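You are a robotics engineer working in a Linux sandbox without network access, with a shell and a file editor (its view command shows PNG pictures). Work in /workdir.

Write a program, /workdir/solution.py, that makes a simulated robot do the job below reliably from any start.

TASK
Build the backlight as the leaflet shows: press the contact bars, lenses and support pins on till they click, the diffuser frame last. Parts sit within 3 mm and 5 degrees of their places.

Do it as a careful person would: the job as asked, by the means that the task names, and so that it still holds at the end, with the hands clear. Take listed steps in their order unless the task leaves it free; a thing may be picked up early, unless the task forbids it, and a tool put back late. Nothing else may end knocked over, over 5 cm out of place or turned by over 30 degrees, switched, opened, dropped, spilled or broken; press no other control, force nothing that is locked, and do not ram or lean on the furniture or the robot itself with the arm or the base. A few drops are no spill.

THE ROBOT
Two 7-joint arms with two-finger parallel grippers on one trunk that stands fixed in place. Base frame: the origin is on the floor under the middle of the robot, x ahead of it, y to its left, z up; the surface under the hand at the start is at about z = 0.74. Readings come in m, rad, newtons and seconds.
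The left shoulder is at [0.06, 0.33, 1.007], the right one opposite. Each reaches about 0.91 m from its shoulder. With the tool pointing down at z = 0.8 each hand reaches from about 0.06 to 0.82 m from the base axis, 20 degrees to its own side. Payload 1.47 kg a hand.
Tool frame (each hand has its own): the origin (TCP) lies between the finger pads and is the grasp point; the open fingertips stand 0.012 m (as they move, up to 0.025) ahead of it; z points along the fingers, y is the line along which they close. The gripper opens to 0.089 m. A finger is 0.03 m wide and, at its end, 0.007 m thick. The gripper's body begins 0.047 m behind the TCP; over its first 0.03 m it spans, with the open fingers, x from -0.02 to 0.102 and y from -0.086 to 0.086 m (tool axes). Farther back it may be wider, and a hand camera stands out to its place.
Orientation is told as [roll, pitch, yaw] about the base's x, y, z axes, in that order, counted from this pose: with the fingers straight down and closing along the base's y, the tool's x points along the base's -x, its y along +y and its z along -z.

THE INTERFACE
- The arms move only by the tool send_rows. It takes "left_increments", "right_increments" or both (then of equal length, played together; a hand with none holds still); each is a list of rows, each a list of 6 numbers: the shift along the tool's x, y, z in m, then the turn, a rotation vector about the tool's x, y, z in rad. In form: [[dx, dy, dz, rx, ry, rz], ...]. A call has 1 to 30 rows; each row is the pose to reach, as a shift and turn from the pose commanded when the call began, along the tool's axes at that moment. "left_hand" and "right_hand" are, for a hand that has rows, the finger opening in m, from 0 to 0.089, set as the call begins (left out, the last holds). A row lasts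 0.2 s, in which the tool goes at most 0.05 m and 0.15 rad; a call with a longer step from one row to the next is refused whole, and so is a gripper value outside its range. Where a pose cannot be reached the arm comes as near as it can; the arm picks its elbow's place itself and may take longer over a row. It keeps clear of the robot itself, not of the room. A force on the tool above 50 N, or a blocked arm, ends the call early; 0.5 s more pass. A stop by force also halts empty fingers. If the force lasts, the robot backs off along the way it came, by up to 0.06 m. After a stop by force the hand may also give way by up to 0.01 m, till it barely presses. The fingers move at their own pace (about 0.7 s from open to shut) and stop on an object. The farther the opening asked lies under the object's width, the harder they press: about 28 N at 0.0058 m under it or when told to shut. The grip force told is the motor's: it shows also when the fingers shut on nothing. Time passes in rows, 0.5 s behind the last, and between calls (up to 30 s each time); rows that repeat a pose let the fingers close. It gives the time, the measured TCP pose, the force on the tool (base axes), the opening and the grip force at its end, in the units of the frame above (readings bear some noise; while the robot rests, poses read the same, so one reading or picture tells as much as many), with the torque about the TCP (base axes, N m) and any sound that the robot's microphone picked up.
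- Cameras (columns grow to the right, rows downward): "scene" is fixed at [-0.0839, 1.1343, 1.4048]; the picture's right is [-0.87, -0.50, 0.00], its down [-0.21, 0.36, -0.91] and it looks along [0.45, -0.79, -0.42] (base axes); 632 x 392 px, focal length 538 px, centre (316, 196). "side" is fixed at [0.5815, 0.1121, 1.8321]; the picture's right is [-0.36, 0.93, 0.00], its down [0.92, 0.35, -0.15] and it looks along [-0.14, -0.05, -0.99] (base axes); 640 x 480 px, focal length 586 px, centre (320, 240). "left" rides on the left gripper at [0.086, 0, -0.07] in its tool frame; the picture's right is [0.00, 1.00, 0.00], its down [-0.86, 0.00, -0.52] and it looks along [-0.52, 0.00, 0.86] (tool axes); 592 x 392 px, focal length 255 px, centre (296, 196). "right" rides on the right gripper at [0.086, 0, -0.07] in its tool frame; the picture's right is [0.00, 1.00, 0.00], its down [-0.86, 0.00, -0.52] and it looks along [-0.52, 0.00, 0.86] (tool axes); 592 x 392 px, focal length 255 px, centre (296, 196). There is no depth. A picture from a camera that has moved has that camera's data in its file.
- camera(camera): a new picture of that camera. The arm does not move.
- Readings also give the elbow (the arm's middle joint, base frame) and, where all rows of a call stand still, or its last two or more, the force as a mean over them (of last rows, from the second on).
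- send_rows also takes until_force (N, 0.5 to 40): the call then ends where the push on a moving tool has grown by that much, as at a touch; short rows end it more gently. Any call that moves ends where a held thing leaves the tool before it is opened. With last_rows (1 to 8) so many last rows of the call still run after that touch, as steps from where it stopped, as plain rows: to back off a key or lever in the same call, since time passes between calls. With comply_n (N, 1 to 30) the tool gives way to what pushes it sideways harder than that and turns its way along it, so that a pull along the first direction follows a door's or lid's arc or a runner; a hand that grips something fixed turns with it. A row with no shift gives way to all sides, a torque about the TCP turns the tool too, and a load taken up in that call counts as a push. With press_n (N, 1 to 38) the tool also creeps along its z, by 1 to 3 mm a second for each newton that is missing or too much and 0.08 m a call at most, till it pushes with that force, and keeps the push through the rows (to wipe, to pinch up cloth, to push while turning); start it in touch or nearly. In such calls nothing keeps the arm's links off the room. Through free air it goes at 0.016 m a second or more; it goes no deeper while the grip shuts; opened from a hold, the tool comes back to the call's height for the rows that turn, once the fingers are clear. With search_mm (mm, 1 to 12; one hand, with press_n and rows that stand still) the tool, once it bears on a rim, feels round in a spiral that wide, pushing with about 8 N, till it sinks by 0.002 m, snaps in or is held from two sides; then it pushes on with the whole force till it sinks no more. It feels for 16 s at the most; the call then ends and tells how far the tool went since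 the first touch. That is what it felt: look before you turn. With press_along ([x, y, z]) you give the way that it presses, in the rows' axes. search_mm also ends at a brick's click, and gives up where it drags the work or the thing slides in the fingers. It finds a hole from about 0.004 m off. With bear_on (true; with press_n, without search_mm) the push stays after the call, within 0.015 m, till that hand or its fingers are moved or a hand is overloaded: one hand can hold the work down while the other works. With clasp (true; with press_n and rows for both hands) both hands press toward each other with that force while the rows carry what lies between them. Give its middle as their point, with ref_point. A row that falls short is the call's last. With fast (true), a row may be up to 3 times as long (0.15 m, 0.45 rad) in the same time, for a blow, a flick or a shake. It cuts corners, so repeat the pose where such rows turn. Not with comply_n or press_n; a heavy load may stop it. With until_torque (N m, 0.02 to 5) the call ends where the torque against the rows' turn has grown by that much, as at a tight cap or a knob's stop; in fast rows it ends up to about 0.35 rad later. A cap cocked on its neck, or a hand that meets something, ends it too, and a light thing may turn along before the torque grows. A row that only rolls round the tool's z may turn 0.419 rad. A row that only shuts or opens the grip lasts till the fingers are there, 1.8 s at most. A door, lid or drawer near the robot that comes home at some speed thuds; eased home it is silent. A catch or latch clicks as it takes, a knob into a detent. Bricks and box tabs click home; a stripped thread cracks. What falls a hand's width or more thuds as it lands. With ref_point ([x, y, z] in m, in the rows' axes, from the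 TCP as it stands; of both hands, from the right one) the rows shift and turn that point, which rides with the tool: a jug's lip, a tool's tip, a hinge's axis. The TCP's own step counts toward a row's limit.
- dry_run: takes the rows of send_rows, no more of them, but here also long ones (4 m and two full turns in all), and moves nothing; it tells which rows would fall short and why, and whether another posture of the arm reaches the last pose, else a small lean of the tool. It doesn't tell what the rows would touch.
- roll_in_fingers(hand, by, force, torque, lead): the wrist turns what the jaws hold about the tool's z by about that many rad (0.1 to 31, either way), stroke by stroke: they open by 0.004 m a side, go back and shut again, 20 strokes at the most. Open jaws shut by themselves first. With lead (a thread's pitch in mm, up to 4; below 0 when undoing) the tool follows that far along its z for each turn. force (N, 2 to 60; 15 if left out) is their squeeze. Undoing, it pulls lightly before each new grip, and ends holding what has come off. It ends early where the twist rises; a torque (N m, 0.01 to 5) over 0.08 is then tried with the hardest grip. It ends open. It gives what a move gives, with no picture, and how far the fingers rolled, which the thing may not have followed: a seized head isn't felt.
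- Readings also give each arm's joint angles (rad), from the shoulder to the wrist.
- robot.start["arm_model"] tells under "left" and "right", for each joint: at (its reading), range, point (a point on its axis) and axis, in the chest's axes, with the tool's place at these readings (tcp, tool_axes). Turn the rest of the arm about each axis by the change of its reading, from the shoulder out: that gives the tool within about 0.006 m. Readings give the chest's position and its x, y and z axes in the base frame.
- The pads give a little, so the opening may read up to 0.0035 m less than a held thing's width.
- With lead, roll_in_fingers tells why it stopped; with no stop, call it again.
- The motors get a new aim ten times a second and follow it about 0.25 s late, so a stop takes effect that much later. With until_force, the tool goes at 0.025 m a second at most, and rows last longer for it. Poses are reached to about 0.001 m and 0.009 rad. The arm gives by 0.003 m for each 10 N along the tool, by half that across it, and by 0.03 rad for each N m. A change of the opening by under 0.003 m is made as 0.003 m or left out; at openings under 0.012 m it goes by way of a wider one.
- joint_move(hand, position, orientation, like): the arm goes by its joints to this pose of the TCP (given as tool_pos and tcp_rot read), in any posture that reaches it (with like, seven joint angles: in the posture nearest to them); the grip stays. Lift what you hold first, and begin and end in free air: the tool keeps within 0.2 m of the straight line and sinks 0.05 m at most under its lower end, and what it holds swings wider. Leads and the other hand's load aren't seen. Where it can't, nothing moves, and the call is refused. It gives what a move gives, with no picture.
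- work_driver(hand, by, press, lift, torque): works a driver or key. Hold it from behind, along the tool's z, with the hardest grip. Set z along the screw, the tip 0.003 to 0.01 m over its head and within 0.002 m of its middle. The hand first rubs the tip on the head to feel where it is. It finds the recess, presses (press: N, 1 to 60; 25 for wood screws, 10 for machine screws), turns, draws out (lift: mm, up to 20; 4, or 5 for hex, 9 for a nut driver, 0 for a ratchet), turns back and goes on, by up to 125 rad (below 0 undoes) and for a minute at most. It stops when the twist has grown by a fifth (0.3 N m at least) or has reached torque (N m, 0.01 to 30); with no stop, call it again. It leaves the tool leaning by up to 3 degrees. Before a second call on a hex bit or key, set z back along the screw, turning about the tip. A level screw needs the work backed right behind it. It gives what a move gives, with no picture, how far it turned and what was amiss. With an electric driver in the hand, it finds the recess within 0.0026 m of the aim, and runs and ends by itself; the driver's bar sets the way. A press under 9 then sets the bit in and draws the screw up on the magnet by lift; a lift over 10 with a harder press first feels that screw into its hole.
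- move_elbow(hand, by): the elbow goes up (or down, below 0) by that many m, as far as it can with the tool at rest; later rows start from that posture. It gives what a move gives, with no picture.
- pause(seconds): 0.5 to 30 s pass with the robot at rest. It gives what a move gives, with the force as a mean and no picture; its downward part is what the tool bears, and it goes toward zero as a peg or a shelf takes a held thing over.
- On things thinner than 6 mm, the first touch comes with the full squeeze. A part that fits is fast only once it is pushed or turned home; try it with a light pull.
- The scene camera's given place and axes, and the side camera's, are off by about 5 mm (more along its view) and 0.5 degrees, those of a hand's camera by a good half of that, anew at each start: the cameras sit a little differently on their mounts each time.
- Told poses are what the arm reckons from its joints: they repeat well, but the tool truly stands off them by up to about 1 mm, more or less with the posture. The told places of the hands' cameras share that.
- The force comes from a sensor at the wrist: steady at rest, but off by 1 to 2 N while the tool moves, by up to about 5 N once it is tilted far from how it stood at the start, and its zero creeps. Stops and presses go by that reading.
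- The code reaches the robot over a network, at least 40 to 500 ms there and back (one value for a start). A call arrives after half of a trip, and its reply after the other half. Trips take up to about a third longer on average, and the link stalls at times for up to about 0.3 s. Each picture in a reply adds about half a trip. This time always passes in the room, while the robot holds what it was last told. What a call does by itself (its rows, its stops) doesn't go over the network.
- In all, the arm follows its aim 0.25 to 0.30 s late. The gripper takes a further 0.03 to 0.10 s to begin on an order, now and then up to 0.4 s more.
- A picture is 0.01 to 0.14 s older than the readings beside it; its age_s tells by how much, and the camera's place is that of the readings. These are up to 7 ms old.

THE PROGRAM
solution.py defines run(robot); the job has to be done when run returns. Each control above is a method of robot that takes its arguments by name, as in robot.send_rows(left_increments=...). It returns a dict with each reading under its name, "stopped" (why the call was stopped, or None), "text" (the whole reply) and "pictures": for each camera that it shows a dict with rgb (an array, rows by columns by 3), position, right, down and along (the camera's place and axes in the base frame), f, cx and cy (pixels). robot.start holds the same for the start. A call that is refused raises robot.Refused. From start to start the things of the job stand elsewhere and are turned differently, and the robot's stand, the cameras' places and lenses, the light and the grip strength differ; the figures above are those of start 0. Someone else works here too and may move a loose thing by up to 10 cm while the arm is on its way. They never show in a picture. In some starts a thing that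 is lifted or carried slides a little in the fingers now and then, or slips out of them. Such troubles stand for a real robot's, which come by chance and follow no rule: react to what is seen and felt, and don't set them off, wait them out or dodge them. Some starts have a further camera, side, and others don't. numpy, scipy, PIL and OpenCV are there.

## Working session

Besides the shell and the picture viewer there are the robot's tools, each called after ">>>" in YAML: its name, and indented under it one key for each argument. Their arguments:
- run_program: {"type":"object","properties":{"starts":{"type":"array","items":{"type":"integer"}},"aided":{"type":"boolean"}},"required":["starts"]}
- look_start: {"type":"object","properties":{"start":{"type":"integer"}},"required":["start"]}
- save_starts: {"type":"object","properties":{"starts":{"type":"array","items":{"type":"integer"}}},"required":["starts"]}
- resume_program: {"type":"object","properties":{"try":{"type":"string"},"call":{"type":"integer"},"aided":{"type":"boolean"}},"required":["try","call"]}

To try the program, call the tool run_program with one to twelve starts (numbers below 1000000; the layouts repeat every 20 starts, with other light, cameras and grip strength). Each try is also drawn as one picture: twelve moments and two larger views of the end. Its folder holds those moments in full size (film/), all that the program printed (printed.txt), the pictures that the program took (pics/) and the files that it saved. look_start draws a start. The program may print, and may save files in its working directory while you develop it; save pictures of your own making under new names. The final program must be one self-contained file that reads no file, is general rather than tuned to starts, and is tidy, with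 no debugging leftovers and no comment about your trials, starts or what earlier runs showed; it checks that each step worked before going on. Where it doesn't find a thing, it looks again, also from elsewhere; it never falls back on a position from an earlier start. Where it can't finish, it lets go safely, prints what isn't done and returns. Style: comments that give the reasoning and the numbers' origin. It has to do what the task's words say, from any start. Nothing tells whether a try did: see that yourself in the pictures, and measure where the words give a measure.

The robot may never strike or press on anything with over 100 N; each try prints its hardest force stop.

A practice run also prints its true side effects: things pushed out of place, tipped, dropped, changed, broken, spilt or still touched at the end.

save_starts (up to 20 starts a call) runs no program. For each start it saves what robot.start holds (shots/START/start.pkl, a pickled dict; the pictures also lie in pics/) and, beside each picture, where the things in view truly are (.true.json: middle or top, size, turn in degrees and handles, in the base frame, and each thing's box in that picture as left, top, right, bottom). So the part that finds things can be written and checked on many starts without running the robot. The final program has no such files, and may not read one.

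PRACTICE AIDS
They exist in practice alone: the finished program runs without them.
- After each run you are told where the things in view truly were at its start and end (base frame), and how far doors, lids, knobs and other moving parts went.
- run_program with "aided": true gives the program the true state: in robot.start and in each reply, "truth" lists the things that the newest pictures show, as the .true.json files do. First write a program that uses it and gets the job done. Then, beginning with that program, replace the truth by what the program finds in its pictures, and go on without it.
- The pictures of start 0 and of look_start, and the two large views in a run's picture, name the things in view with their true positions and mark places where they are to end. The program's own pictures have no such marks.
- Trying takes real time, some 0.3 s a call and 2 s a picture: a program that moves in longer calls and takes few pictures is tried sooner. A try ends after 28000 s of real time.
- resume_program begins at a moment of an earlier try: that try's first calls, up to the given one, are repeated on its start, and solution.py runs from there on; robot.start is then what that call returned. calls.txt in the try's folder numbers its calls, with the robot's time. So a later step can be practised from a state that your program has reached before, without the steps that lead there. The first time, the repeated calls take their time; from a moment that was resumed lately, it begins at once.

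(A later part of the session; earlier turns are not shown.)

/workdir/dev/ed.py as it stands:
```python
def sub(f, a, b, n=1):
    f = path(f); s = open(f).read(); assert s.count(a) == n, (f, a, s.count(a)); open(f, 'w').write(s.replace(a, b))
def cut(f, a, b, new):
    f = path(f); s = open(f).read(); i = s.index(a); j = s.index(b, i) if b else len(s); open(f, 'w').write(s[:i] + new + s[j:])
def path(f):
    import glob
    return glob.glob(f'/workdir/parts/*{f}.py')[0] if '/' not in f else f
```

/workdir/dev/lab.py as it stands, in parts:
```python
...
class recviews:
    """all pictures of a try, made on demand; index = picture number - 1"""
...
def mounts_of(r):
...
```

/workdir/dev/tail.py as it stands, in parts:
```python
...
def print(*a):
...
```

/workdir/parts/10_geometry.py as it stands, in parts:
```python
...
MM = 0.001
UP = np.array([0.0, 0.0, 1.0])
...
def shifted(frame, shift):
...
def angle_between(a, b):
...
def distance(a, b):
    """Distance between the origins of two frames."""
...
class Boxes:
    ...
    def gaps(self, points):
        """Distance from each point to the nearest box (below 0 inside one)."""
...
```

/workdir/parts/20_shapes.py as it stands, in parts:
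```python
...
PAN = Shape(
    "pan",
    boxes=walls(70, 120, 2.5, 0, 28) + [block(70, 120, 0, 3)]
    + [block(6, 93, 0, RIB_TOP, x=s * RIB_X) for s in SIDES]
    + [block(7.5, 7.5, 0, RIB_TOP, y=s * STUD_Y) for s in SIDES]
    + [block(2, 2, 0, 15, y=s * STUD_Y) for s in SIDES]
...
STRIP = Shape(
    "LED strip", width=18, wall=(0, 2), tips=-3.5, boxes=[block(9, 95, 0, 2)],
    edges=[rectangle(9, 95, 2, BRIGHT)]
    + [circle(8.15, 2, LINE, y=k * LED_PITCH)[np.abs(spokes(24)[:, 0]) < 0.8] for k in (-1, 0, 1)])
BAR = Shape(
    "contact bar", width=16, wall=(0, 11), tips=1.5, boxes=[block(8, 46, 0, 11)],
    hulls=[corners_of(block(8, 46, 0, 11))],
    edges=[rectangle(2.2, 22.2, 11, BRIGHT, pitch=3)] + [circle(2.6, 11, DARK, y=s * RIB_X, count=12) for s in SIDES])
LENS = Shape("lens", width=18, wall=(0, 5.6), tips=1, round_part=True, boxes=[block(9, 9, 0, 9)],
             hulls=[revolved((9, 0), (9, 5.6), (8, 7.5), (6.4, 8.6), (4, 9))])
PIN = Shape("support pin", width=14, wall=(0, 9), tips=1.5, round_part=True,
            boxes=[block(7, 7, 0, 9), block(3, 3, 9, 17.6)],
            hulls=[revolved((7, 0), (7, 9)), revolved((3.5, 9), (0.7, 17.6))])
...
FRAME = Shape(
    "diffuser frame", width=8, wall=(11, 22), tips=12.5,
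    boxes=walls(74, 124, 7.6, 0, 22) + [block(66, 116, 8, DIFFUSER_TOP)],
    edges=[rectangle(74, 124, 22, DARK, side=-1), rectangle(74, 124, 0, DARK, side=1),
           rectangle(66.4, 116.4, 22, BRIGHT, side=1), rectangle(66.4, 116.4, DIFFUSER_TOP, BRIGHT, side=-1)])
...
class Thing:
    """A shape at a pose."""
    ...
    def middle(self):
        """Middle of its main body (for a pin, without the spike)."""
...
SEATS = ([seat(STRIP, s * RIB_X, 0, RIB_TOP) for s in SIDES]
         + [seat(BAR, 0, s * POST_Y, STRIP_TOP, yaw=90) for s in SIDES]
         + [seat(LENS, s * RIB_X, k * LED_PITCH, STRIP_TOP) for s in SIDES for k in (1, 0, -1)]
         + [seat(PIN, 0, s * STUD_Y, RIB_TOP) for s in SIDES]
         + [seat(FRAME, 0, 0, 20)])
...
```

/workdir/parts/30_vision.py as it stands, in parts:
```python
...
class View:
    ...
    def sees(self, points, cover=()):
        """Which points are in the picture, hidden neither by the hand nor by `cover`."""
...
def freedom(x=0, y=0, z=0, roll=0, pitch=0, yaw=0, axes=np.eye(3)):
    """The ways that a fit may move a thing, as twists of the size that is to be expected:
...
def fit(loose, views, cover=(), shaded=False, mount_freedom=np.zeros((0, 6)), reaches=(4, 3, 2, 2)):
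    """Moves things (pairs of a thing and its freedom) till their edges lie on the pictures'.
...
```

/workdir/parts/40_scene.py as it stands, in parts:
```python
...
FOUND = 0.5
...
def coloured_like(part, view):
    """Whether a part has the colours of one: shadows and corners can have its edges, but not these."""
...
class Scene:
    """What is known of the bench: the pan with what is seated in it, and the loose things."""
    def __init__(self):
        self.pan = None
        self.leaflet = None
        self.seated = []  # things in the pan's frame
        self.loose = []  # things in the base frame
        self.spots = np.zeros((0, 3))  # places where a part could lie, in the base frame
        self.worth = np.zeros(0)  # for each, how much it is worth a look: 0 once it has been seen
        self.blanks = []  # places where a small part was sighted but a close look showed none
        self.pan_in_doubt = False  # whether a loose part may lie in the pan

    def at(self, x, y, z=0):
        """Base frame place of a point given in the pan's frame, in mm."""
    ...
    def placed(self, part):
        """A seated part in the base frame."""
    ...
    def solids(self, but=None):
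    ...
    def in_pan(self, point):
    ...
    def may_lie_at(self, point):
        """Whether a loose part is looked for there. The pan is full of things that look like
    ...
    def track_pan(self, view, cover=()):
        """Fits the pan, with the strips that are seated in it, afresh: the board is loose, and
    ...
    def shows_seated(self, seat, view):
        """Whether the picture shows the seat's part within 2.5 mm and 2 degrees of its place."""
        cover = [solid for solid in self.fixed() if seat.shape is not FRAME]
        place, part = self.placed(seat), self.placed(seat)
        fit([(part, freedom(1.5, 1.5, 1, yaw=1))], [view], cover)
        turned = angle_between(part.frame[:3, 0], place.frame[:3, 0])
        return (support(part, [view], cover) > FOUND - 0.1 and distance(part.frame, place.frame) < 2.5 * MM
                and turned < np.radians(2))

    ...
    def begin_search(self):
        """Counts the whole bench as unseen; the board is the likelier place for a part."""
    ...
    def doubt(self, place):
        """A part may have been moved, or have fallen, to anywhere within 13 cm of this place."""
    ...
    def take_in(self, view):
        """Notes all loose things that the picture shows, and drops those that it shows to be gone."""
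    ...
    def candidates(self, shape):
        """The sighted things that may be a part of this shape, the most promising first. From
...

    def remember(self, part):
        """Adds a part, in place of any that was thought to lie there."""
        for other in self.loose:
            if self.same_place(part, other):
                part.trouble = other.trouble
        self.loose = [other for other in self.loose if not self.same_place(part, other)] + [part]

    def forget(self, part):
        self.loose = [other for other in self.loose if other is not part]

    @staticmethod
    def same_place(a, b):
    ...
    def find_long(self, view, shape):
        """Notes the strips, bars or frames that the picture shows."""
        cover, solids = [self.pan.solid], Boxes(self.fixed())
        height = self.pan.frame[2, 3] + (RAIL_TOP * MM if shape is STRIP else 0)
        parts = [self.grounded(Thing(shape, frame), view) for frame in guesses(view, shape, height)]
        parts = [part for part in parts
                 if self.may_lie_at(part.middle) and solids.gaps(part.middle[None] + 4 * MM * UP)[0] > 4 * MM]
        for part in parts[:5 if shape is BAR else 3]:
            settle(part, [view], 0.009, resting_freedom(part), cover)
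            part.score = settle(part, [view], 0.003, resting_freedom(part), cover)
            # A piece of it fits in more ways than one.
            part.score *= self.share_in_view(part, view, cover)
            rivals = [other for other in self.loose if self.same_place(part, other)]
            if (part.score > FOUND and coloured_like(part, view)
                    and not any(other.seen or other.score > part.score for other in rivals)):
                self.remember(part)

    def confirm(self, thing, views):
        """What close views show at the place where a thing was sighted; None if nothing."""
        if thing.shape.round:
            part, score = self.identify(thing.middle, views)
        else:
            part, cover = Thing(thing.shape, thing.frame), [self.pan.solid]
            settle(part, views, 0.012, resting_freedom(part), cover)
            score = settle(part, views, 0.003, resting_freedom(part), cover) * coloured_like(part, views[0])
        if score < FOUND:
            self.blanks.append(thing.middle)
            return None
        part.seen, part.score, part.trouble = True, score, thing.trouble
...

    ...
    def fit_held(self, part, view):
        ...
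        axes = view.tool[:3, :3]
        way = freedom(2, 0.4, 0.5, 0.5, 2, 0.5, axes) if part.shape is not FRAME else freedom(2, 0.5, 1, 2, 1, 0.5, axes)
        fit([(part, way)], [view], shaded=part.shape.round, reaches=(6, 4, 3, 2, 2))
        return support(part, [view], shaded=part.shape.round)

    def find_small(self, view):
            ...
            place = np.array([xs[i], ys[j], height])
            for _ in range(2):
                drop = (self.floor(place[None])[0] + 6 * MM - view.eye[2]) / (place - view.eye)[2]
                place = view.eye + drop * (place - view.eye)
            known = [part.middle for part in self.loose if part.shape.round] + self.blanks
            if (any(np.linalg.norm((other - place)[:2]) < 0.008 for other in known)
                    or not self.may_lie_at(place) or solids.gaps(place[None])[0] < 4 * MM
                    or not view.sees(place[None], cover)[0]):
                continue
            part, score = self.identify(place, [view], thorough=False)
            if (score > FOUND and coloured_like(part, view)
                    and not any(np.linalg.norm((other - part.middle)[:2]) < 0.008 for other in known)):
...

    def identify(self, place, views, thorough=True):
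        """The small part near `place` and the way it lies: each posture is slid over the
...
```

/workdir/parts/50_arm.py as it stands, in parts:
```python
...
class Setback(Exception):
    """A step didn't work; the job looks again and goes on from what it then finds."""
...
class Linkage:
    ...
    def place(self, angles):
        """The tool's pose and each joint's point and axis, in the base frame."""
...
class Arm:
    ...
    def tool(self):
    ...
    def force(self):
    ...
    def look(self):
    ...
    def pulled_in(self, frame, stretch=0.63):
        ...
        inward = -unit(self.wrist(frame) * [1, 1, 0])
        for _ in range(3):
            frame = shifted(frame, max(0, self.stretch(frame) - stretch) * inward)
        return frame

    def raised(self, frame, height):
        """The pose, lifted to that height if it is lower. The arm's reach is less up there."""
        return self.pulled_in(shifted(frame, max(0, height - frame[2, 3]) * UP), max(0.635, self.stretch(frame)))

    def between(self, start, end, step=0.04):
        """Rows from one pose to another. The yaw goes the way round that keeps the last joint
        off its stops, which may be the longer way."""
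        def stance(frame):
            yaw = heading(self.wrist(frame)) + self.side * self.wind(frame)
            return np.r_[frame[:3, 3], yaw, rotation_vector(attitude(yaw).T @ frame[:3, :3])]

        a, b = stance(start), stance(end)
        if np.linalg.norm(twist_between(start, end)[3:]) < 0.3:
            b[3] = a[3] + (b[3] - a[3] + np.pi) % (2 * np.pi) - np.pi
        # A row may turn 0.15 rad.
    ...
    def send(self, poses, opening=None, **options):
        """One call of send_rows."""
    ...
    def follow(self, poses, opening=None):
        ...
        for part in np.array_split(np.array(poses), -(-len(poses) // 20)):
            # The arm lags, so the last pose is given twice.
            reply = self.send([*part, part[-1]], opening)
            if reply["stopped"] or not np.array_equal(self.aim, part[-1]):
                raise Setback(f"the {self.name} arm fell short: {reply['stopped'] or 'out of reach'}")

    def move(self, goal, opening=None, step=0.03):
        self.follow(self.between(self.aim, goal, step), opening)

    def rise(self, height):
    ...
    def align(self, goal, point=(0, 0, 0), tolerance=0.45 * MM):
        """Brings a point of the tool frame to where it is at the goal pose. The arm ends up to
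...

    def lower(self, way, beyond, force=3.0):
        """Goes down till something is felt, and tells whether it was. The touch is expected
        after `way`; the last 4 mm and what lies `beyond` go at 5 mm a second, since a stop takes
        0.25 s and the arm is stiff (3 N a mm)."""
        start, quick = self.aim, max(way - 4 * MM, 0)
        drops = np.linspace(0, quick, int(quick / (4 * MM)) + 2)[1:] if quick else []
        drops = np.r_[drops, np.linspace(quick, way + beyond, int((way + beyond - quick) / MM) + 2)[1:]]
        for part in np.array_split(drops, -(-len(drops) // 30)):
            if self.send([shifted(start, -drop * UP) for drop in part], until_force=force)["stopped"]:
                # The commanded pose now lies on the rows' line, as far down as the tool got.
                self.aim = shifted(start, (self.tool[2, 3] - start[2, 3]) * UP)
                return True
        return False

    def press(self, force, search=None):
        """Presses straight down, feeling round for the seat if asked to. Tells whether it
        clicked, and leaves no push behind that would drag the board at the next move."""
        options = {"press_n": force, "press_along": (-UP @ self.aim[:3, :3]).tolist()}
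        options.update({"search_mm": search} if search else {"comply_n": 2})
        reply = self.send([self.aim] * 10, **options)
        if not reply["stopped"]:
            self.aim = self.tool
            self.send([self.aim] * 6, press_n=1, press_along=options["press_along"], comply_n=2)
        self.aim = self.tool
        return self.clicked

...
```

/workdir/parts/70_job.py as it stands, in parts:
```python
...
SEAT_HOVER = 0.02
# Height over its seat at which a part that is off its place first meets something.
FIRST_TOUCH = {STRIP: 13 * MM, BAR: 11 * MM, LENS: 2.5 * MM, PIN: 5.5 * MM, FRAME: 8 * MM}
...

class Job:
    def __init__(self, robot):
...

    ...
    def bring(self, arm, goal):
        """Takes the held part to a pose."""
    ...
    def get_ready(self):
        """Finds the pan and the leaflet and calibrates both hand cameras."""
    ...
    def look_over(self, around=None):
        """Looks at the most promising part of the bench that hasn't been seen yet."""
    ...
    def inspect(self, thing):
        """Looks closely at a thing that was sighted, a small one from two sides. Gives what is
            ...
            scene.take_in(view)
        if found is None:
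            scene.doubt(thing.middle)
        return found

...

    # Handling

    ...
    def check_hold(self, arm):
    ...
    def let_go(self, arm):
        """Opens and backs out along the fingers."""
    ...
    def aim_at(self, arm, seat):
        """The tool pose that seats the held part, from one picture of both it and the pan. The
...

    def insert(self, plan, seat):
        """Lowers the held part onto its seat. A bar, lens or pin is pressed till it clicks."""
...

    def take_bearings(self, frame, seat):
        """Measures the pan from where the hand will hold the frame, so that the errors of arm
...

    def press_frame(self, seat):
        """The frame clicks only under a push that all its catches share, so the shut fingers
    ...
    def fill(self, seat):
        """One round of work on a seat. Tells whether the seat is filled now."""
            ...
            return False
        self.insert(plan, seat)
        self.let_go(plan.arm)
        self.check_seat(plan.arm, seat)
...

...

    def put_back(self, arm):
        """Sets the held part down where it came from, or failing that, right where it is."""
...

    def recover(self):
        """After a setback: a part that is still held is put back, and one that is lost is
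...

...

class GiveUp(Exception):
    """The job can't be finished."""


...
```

```bash
cd /workdir; python - <<'EOF'
exec(open('/workdir/dev/ed.py').read())
# ---- arm
cut('arm','''            # The arm lags, so the last pose is given twice.''','''    def move(self''','''            # The arm lags, so the last pose is given twice.
            reply = self.send([*part, part[-1]], opening)
            if reply["stopped"]:
                raise Setback(f"the {self.name} arm was {reply['stopped']}")
            if distance(self.tool, part[-1]) > 0.01 or angle_between(self.tool[:3, 0], part[-1][:3, 0]) > 0.1:
                raise Setback(f"the {self.name} arm fell short")

''')
cut('arm','''    def lower(self''','''    def press(self''','''    def lower(self, way, beyond, force=3.0):
        """Goes down till something is felt, and tells whether it was. The touch is expected
        after `way`, and felt for that far `beyond`. The force reading may jump as the arm sets
        off, so an early stop counts only if it comes again at a slow pace."""
        expected = self.aim[2, 3] - way
        while self.sink(self.aim[2, 3] - expected, beyond, force):
            if self.aim[2, 3] < expected + 5 * MM or self.sink(0, 3 * MM, force):
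                return True
        return False

    def sink(self, way, beyond, force):
        """From 4 mm before the end of `way` on it goes at 5 mm a second, since a stop takes
        0.25 s and the arm is stiff (3 N a mm)."""
        start, quick = self.aim, max(way - 4 * MM, 0)
        drops = np.linspace(0, quick, int(quick / (4 * MM)) + 2)[1:] if quick else []
        drops = np.r_[drops, np.linspace(quick, way + beyond, int((way + beyond - quick) / MM) + 2)[1:]]
        for part in np.array_split(drops, -(-len(drops) // 30)):
            if self.send([shifted(start, -drop * UP) for drop in part], until_force=force)["stopped"]:
                # The commanded pose now lies on the rows' line, as far down as the tool got.
                self.aim = shifted(start, (self.tool[2, 3] - start[2, 3]) * UP)
                return True
        return False

''')
# ---- scene
sub('scene','''        self.blanks = []  # places where a small part was sighted but a close look showed none
''','''        self.hunches = []  # sightings too weak to count, for when nothing better is left
        self.blanks = []  # places where a part was sighted but a close look showed none
''')
sub('scene','''    def remember(self, part):
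        """Adds a part, in place of any that was thought to lie there."""
''','''    def leads(self, shape):
        """The hunches that may be a part of this shape, the strongest first."""
        things = [thing for thing in self.hunches if thing.shape is shape or (shape.round and thing.shape.round)]
        return sorted(things, key=lambda thing: -thing.score)

    def sighted(self, part, view):
        """Notes a fit from a search picture as a part or as a hunch."""
        part.score -= 0 if coloured_like(part, view) else 0.15
        rivals = [other for other in self.loose if self.same_place(part, other)]
        if (any(other.seen or other.score > part.score for other in rivals)
                or any(np.linalg.norm((place - part.middle)[:2]) < 0.008 for place in self.blanks)):
            return
        if part.score > FOUND and coloured_like(part, view) and not self.in_pan(part.middle):
            self.remember(part)
        elif part.score > FOUND - 0.2:
            # What shows in several pictures is more likely to be there.
            alike = [part] + [other for other in self.hunches if self.same_place(part, other)]
            self.hunches = [other for other in self.hunches if other not in alike]
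            best, *others = sorted(alike, key=lambda thing: -thing.score)
            best.score += 0.1 * sum(other.score for other in others)
            self.hunches.append(best)

    def remember(self, part):
        """Adds a part, in place of any that was thought to lie there."""
        self.hunches = [other for other in self.hunches if not self.same_place(part, other)]
''')
sub('scene','''        self.loose = [other for other in self.loose if other is not part]
''','''        self.loose = [other for other in self.loose if other is not part]
        self.hunches = [other for other in self.hunches if other is not part]
''')
cut('scene','''            rivals = [other for other in self.loose if self.same_place(part, other)]
            if (part.score > FOUND and coloured_like(part, view)
''','''    def confirm(''','''            self.sighted(part, view)

''')
cut('scene','''            known = [part.middle for part in self.loose''','''    def identify(''','''            known = [part.middle for part in self.loose if part.shape.round] + self.blanks
            if (self.may_lie_at(place) and solids.gaps(place[None])[0] > 2 * MM and view.sees(place[None], cover)[0]
                    and not any(np.linalg.norm((other - place)[:2]) < 0.008 for other in known)):
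                part, part.score = self.identify(place, [view], thorough=False)
                self.sighted(part, view)

''')
sub('scene','''        way = freedom(2, 0.4, 0.5, 0.5, 2, 0.5, axes) if part.shape is not FRAME else freedom(2, 0.5, 1, 2, 1, 0.5, axes)
''','''        way = (freedom(2, 0.4, 0.5, axes=axes) if part.shape.round else
               freedom(2, 0.5, 1, 2, 1, 0.5, axes) if part.shape is FRAME else freedom(2, 0.4, 0.5, 0.5, 2, 0.5, axes))
''')
sub('scene','''        fit([(part, freedom(1.5, 1.5, 1, yaw=1))], [view], cover)
        turned = angle_between(part.frame[:3, 0], place.frame[:3, 0])
''','''        fit([(part, freedom(1.5, 1.5, 1, 0 if seat.shape.round else 1, 0, 1, place.frame[:3, :3]))], [view], cover)
        turned = angle_between(part.frame[:3, 1], place.frame[:3, 1])
''')
# ---- job
cut('job','''# Height over its seat at which a part that is off''','''class Job''','''# Height over its seat at which a part that is off its place rests on a post, LED, stud or rim.
PERCH = {STRIP: 9.5 * MM, BAR: 7.5 * MM, LENS: 2.5 * MM, PIN: 5.5 * MM, FRAME: 7 * MM}
# A strip or the frame finds its posts or rim from about 1.3 mm off. If it doesn't, it is tried
# this far (mm, in the pan's frame) from where the picture puts it.
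NUDGES = [(0, 0), (0, 0)] + [(step * x, step * y) for step in (1.6, 3.2) for x, y in
                             ((0, 1), (0, -1), (1, 0), (-1, 0), (1, 1), (-1, -1), (1, -1), (-1, 1))][:12]


''')
cut('job','''    def insert(self''','''    def take_bearings''','''    def touch_seat(self, arm, seat, nudge=(0, 0)):
        """Lowers the held part onto its seat till it is felt; gives how high it then is over it."""
        self.check_hold(arm)
        goal = shifted(self.aim_at(arm, seat), self.scene.at(*nudge) - self.scene.at(0, 0))
        perch = PERCH[seat.shape]
        arm.align(shifted(goal, (perch + 6 * MM) * UP), arm.held.frame[:3, 3])
        arm.lower(6 * MM, perch + 4 * MM)
        self.check_hold(arm)
        height = arm.tool[2, 3] - goal[2, 3]
        if height > perch + 4 * MM:
            self.scene.pan_in_doubt = True
            raise Setback(f"something lies on the {seat.shape.name}'s seat")
        return height

    def lay_on(self, arm, seat):
        """Puts a strip on its posts, or the frame over the pan's rim."""
        for nudge in NUDGES:
            height = self.touch_seat(arm, seat, nudge)
            if height < 3.5 * MM:
                return
            arm.move(shifted(arm.aim, (SEAT_HOVER - height) * UP), step=0.01)
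        raise Setback(f"the {seat.shape.name} doesn't go on")

    def press_on(self, arm, seat):
        """Presses a bar, lens or pin till it clicks. They take about 20 N; at 28 N they begin
        to slide in the fingers."""
        arm.clicked = False
        for _ in range(3):
            free, height = arm.force, self.touch_seat(arm, seat)
            perched = height > PERCH[seat.shape] - 1.5 * MM and seat.shape is not LENS
            if (not perched and arm.press(21)) or arm.press(12, search=4) or arm.press(28):
                return
            # No click was heard: a light pull tells whether it holds all the same.
            arm.move(shifted(arm.aim, 6 * MM * UP), step=MM)
            if free[2] - arm.force[2] > 2.5:
                arm.move(shifted(arm.aim, -4 * MM * UP), step=MM)
                return
            arm.rise(SEAT_HOVER - 6 * MM)
        raise Setback(f"the {seat.shape.name} doesn't go home")

''')
cut('job','''        self.insert(plan, seat)
''','''    def put_back''','''        arm = plan.arm
        self.bring(arm, shifted(plan.release, SEAT_HOVER * UP))
        if seat.shape in (STRIP, FRAME):
            self.lay_on(arm, seat)
        else:
            self.press_on(arm, seat)
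            scene.seated.append(seat)
        self.let_go(arm)
        arm.rise(0.03)
        self.check_seat(arm, seat)
        return True

    def check_seat(self, arm, seat):
        view = arm.look()
        if seat.shape is not FRAME:
            self.scene.track_pan(view, [self.scene.placed(seat).solid])
        print("shows", self.scene.shows_seated(seat, view))
        if seat not in self.scene.seated:
            self.scene.seated.append(seat)
        if seat.shape is FRAME and not self.press_frame(seat):
            raise GiveUp("the frame doesn't click")

''')
cut('job','''    def recover(self)''','''class GiveUp''','''    def retrieve(self, shape, place):
        """Looks for a part that has fallen near this place: it mustn't stay in the pan unnoticed."""
        scene, known = self.scene, list(self.scene.loose)
        scene.doubt(place)
        scene.pan_in_doubt = True
        self.look_over(place)
        for _ in range(12):
            near = [thing for thing in scene.candidates(shape) + scene.leads(shape)
                    if thing not in known and np.linalg.norm((thing.middle - place)[:2]) < 0.17]
            part = self.inspect(near[0]) if near else None
            if part and part.shape is shape:
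                part.fresh, scene.pan_in_doubt = True, False
                return
            if not near:
                self.look_over(place)

    def recover(self):
        """After a setback: a part that is still held is put back, and one that is lost is
        looked for."""
        for arm in self.arms:
            if arm.held and arm.opening < arm.width - 3 * MM:
                part, arm.held = arm.load, None
                arm.rise(0.03)
                self.retrieve(part.shape, part.middle)
            elif arm.held:
                self.put_back(arm)

    def build(self):
        self.get_ready()
        for seat in SEATS:
            for _ in range(10):
                try:
                    self.recover()
                    self.fill(seat)
                except Setback as setback:
                    print(f"Setback: {setback}.")
                if seat in self.scene.seated:
                    break
            else:
                raise GiveUp(f"the {seat.shape.name} can't be fitted")


''')
cut('job','''        for _ in range(2):
            for _ in range(25):''','''    # Handling''','''        for _ in range(3):
            hunches = 0
            for _ in range(50):
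                sighted = scene.candidates(shape)
                if not sighted:
                    if self.look_over(usual):
                        continue
                    sighted, hunches = scene.leads(shape), hunches + 1
                    if not sighted or hunches > 10:
                        break
                part = self.inspect(sighted[0])
                if part and part.shape is shape:
                    return part
            scene.begin_search()
            scene.pan_in_doubt = True
        return None

''')
sub('job','''        if found is None:
            scene.doubt(thing.middle)
''','''        if found is None and thing.score > FOUND + 0.1:
            scene.doubt(thing.middle)
''')
EOF
cat > dev/t26.py <<'EOF'
exec(open('/workdir/dev/lab.py').read())
# hunch ranking on a run's pictures
r=sys.argv[1]; M=mounts_of(r); V=recviews(r,M); S=Scene(); S.pan=Thing(PAN,M['pan']); S.begin_search(); S.seated=SEATS[:11]
for k in range(int(sys.argv[2]),int(sys.argv[3])):
    if V.items[k][2]>.08: S.take_in(V[k])
for n,L in (('loose',S.loose),('hunch',S.leads(PIN)[:12])): print(n,len(L),[(t.shape.name[-3:],np.round(t.middle[:2]*1000).astype(int).tolist(),round(t.score,2)) for t in L])
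EOF
python dev/t26.py 019_start72 78 110;python dev/t26.py 019_start72 110 136
```

```text
loose 1 [('ame', [534, 244], np.float64(0.79))]
hunch 12 [('ens', [740, -150], 0.57), ('pin', [690, -158], 0.57), ('pin', [711, 251], 0.48), ('pin', [424, 20], 0.42), ('ens', [755, -45], 0.42), ('pin', [704, -58], 0.4), ('pin', [609, 135], 0.39), ('pin', [431, -179], 0.36), ('ens', [591, 154], 0.36), ('pin', [771, -171], 0.33), ('pin', [749, 16], 0.32), ('pin', [756, -166], 0.32)]
loose 2 [('ens', [472, 151], 0.53), ('ame', [533, 243], np.float64(0.78))]
hunch 12 [('pin', [650, -272], 0.64), ('pin', [607, -107], 0.49), ('pin', [608, -156], 0.46), ('pin', [425, -116], 0.43), ('ens', [423, -101], 0.39), ('ens', [439, -165], 0.38), ('pin', [607, -130], 0.37), ('pin', [437, 71], 0.36), ('pin', [694, -159], 0.35), ('ens', [644, -137], 0.35), ('pin', [462, 141], 0.34), ('pin', [615, 365], 0.33)]
```

```bash
cd /workdir; ls; wc -l parts/*; cat dev/build.sh; cat dev/tail.py
```

```text
dev
lst.py
parts
pics
runs
shots
solution.py
start0
    20 parts/00_head.py
   124 parts/10_geometry.py
   215 parts/20_shapes.py
   221 parts/30_vision.py
   444 parts/40_scene.py
   313 parts/50_arm.py
   266 parts/60_plans.py
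   444 parts/70_job.py
  2047 total
#!/bin/bash
cd /workdir; cat parts/*.py > solution.py
[ "$1" = final ] || cat dev/tail.py $2 >> solution.py
python -c "import ast;ast.parse(open('solution.py').read())" && wc -l solution.py


# ================= dev tail
import pickle as _pk, time as _time, traceback as _tb, json as _json
_run = run
_T = {'truth': None, 'pic': 0, 'call': 0, 't': 0}
def _r(a, k=1): return np.round(np.asarray(a) * 1000, k).tolist()
def _desc(T): return f"{T.shape.name.split()[-1]} {_r(T.middle)} t{np.degrees(T.tilt):.0f} h{np.degrees(heading(T.axis if T.shape.round and 0.1<T.tilt<3 else T.frame[:3,0])):.1f}"
def _true(T):
    if not _T['truth']: return ''
    key = {STRIP: 'strip', BAR: 'bar', LENS: 'lens', PIN: 'pin', FRAME: 'frame', PAN: 'pan'}[T.shape]
    ts = [t for t in _T['truth'] if t['name'].endswith(('lens', 'pin') if T.shape.round else key)]
    if not ts: return ' TRUE none'
    c = carry(T.frame, {STRIP: 2, BAR: 5.5, LENS: 4.5, PIN: 8.75, FRAME: 11, PAN: 14}[T.shape] * MM * UP)
    t = min(ts, key=lambda t: np.linalg.norm(t['centre'] - c))
    return f" TRUE {t['name'].split()[-1]} err{_r(c - t['centre'])} t{t['tilt']} y{t['yaw']}"
import builtins as _b
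_L = []
def _log(*a): _L.append(f"[{_T['call']} p{_T['pic']} {_T['t']:.0f}s] " + ' '.join(map(str, a)))
def print(*a):
    _log(*a)
    if a[0] != 'shows': _b.print(_L[-1][:110] if 'Traceback' not in _L[-1] else _L[-1][-500:])
class _Rec:
    def __init__(s, robot):
        s.r, s.start, s.Refused, s.log = robot, robot.start, robot.Refused, []
        s.keep('start', {}, robot.start)
    def keep(s, name, args, rep):
        d = {k: v for k, v in rep.items() if k != 'pictures' and (k != 'truth' or name in ('camera', 'start'))}
        d['text'] = '\n'.join(t for t in d['text'].split('\n') if not t.startswith(('left_', 'right_', 'chest', 'truth')))
        d['pictures'] = {c: dict(p, rgb=_T['pic']) for c, p in rep.get('pictures', {}).items() if name == 'camera'}
        s.log.append((name, args, d))
    def __getattr__(s, name):
        def call(**args):
            try: rep = getattr(s.r, name)(**args)
            except s.Refused as e:
                s.log.append((name, args, str(e))); _log('REFUSED', name, e); raise
            s.keep(name, args, rep); _T['call'] += 1; _T['t'] = rep.get('t', _T['t'])
            if name == 'camera': _T['pic'] += 1; _T['truth'] = rep.get('truth')
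            x = ' | '.join(t for t in rep['text'].split('\n') if t and not t.startswith(('t:', 'left_', 'right_', 'chest', 'left joints', 'right joints', 'truth', 'head pan')))
            if name != 'camera' and x and 'every row is in reach' not in x:
                h = 'left' if 'left_increments' in args or args.get('hand') == 'left' else 'right'
                if 'until_force' in args and rep['stopped'] and '|' not in x: x = 'touch'
                _log('   ', name, {k: v for k, v in args.items() if k in ('press_n', 'search_mm')} or '', x[:130 if name == 'dry_run' else 230], _r(rep.get(h + '_tool_pos', 0)), rep.get(h + '_force'))
            return rep
        return call
def _wrap(cls, name, after=None, before=None):
    f = getattr(cls, name)
    def g(*a, **k):
        if before: before(*a, **k)
        t0 = _time.process_time(); r = f(*a, **k); _T[name] = _T.get(name, 0) + _time.process_time() - t0
        if after: after(r, *a, **k)
        return r
    setattr(cls, name, g)
def _tw(F, k=1): return np.round(np.r_[F[:3, 3] * 1000, np.degrees(Rotation.from_matrix(F[:3, :3]).as_rotvec())], k).tolist()
def _yl(F): return f"{_r(F[:3,3],0)} yaw{np.degrees(heading(F[:3,1]))-90:.0f} lean{np.degrees(np.arcsin(F[2,0])):.0f}"
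_wrap(Job, 'calibrate', lambda r, j, arm, *a: _log('calib', arm.name, _tw(inverse(CAMERA) @ arm.mount, 2), 'pan', _tw(j.scene.pan.frame), _true(j.scene.pan)))
_wrap(Job, 'get_ready', lambda r, j: _log('leaflet', _tw(inverse(j.scene.pan.frame) @ j.scene.leaflet.frame), j.scene.leaflet.shape is LEAFLET))
_wrap(Scene, 'confirm', lambda r, s, t, v: _log('confirm', _desc(t), '->', r and f'{_desc(r)} s{r.score:.2f}', _true(r or t)))
_wrap(Scene, 'refit', lambda r, s, p, v: _log('  refit', r, _desc(p), _true(p)))
_wrap(Scene, 'fit_held', lambda r, s, p, v: _log('  held', f's{r:.2f}', _tw(inverse(v.tool) @ p.frame), _true(p), 'pan', _tw(s.pan.frame)))
_wrap(Scene, 'take_in')
_wrap(Job, 'look_over', lambda r, j, *a: _log('look_over', r, ' '.join(f"{t.shape.name.split()[-1]}{_r(t.middle[:2],0)}".replace('.0','').replace(' ','') for t in j.scene.loose)))
_wrap(Job, 'choose', lambda p, j, part, seat: _log('  plan', p and f"{p.arm.name} {p.purpose} {p.style[1:]} open{p.opening*1000:.0f} grip {_yl(p.grip)} release {_yl(p.release)}"))
_wrap(Job, 'pick', lambda r, j, p: _log('  picked', _tw(p.arm.held.frame), 'w', p.arm.opening))
_wrap(Arm, 'lower', None, lambda a, *x, **k: a.held and _log('  lower from', _tw(a.load.frame)[:3]))
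_wrap(Job, 'check_seat', lambda r, j, arm, seat: _log('SEATED', _desc(j.scene.placed(seat)), _true(j.scene.placed(seat))))
def run(robot):
    rec = _Rec(robot)
    try: _run(rec)
    except Exception: print(_tb.format_exc())
    finally:
        _log('cpu', {k: round(v) for k, v in _T.items() if isinstance(v, float)}, round(_time.process_time()))
        if type(robot).__name__ != 'Replay': open('rec.pkl', 'wb').write(__import__('zlib').compress(_pk.dumps(rec.log))); open('log.txt', 'w').write('\n'.join(_L) + '\n')
```

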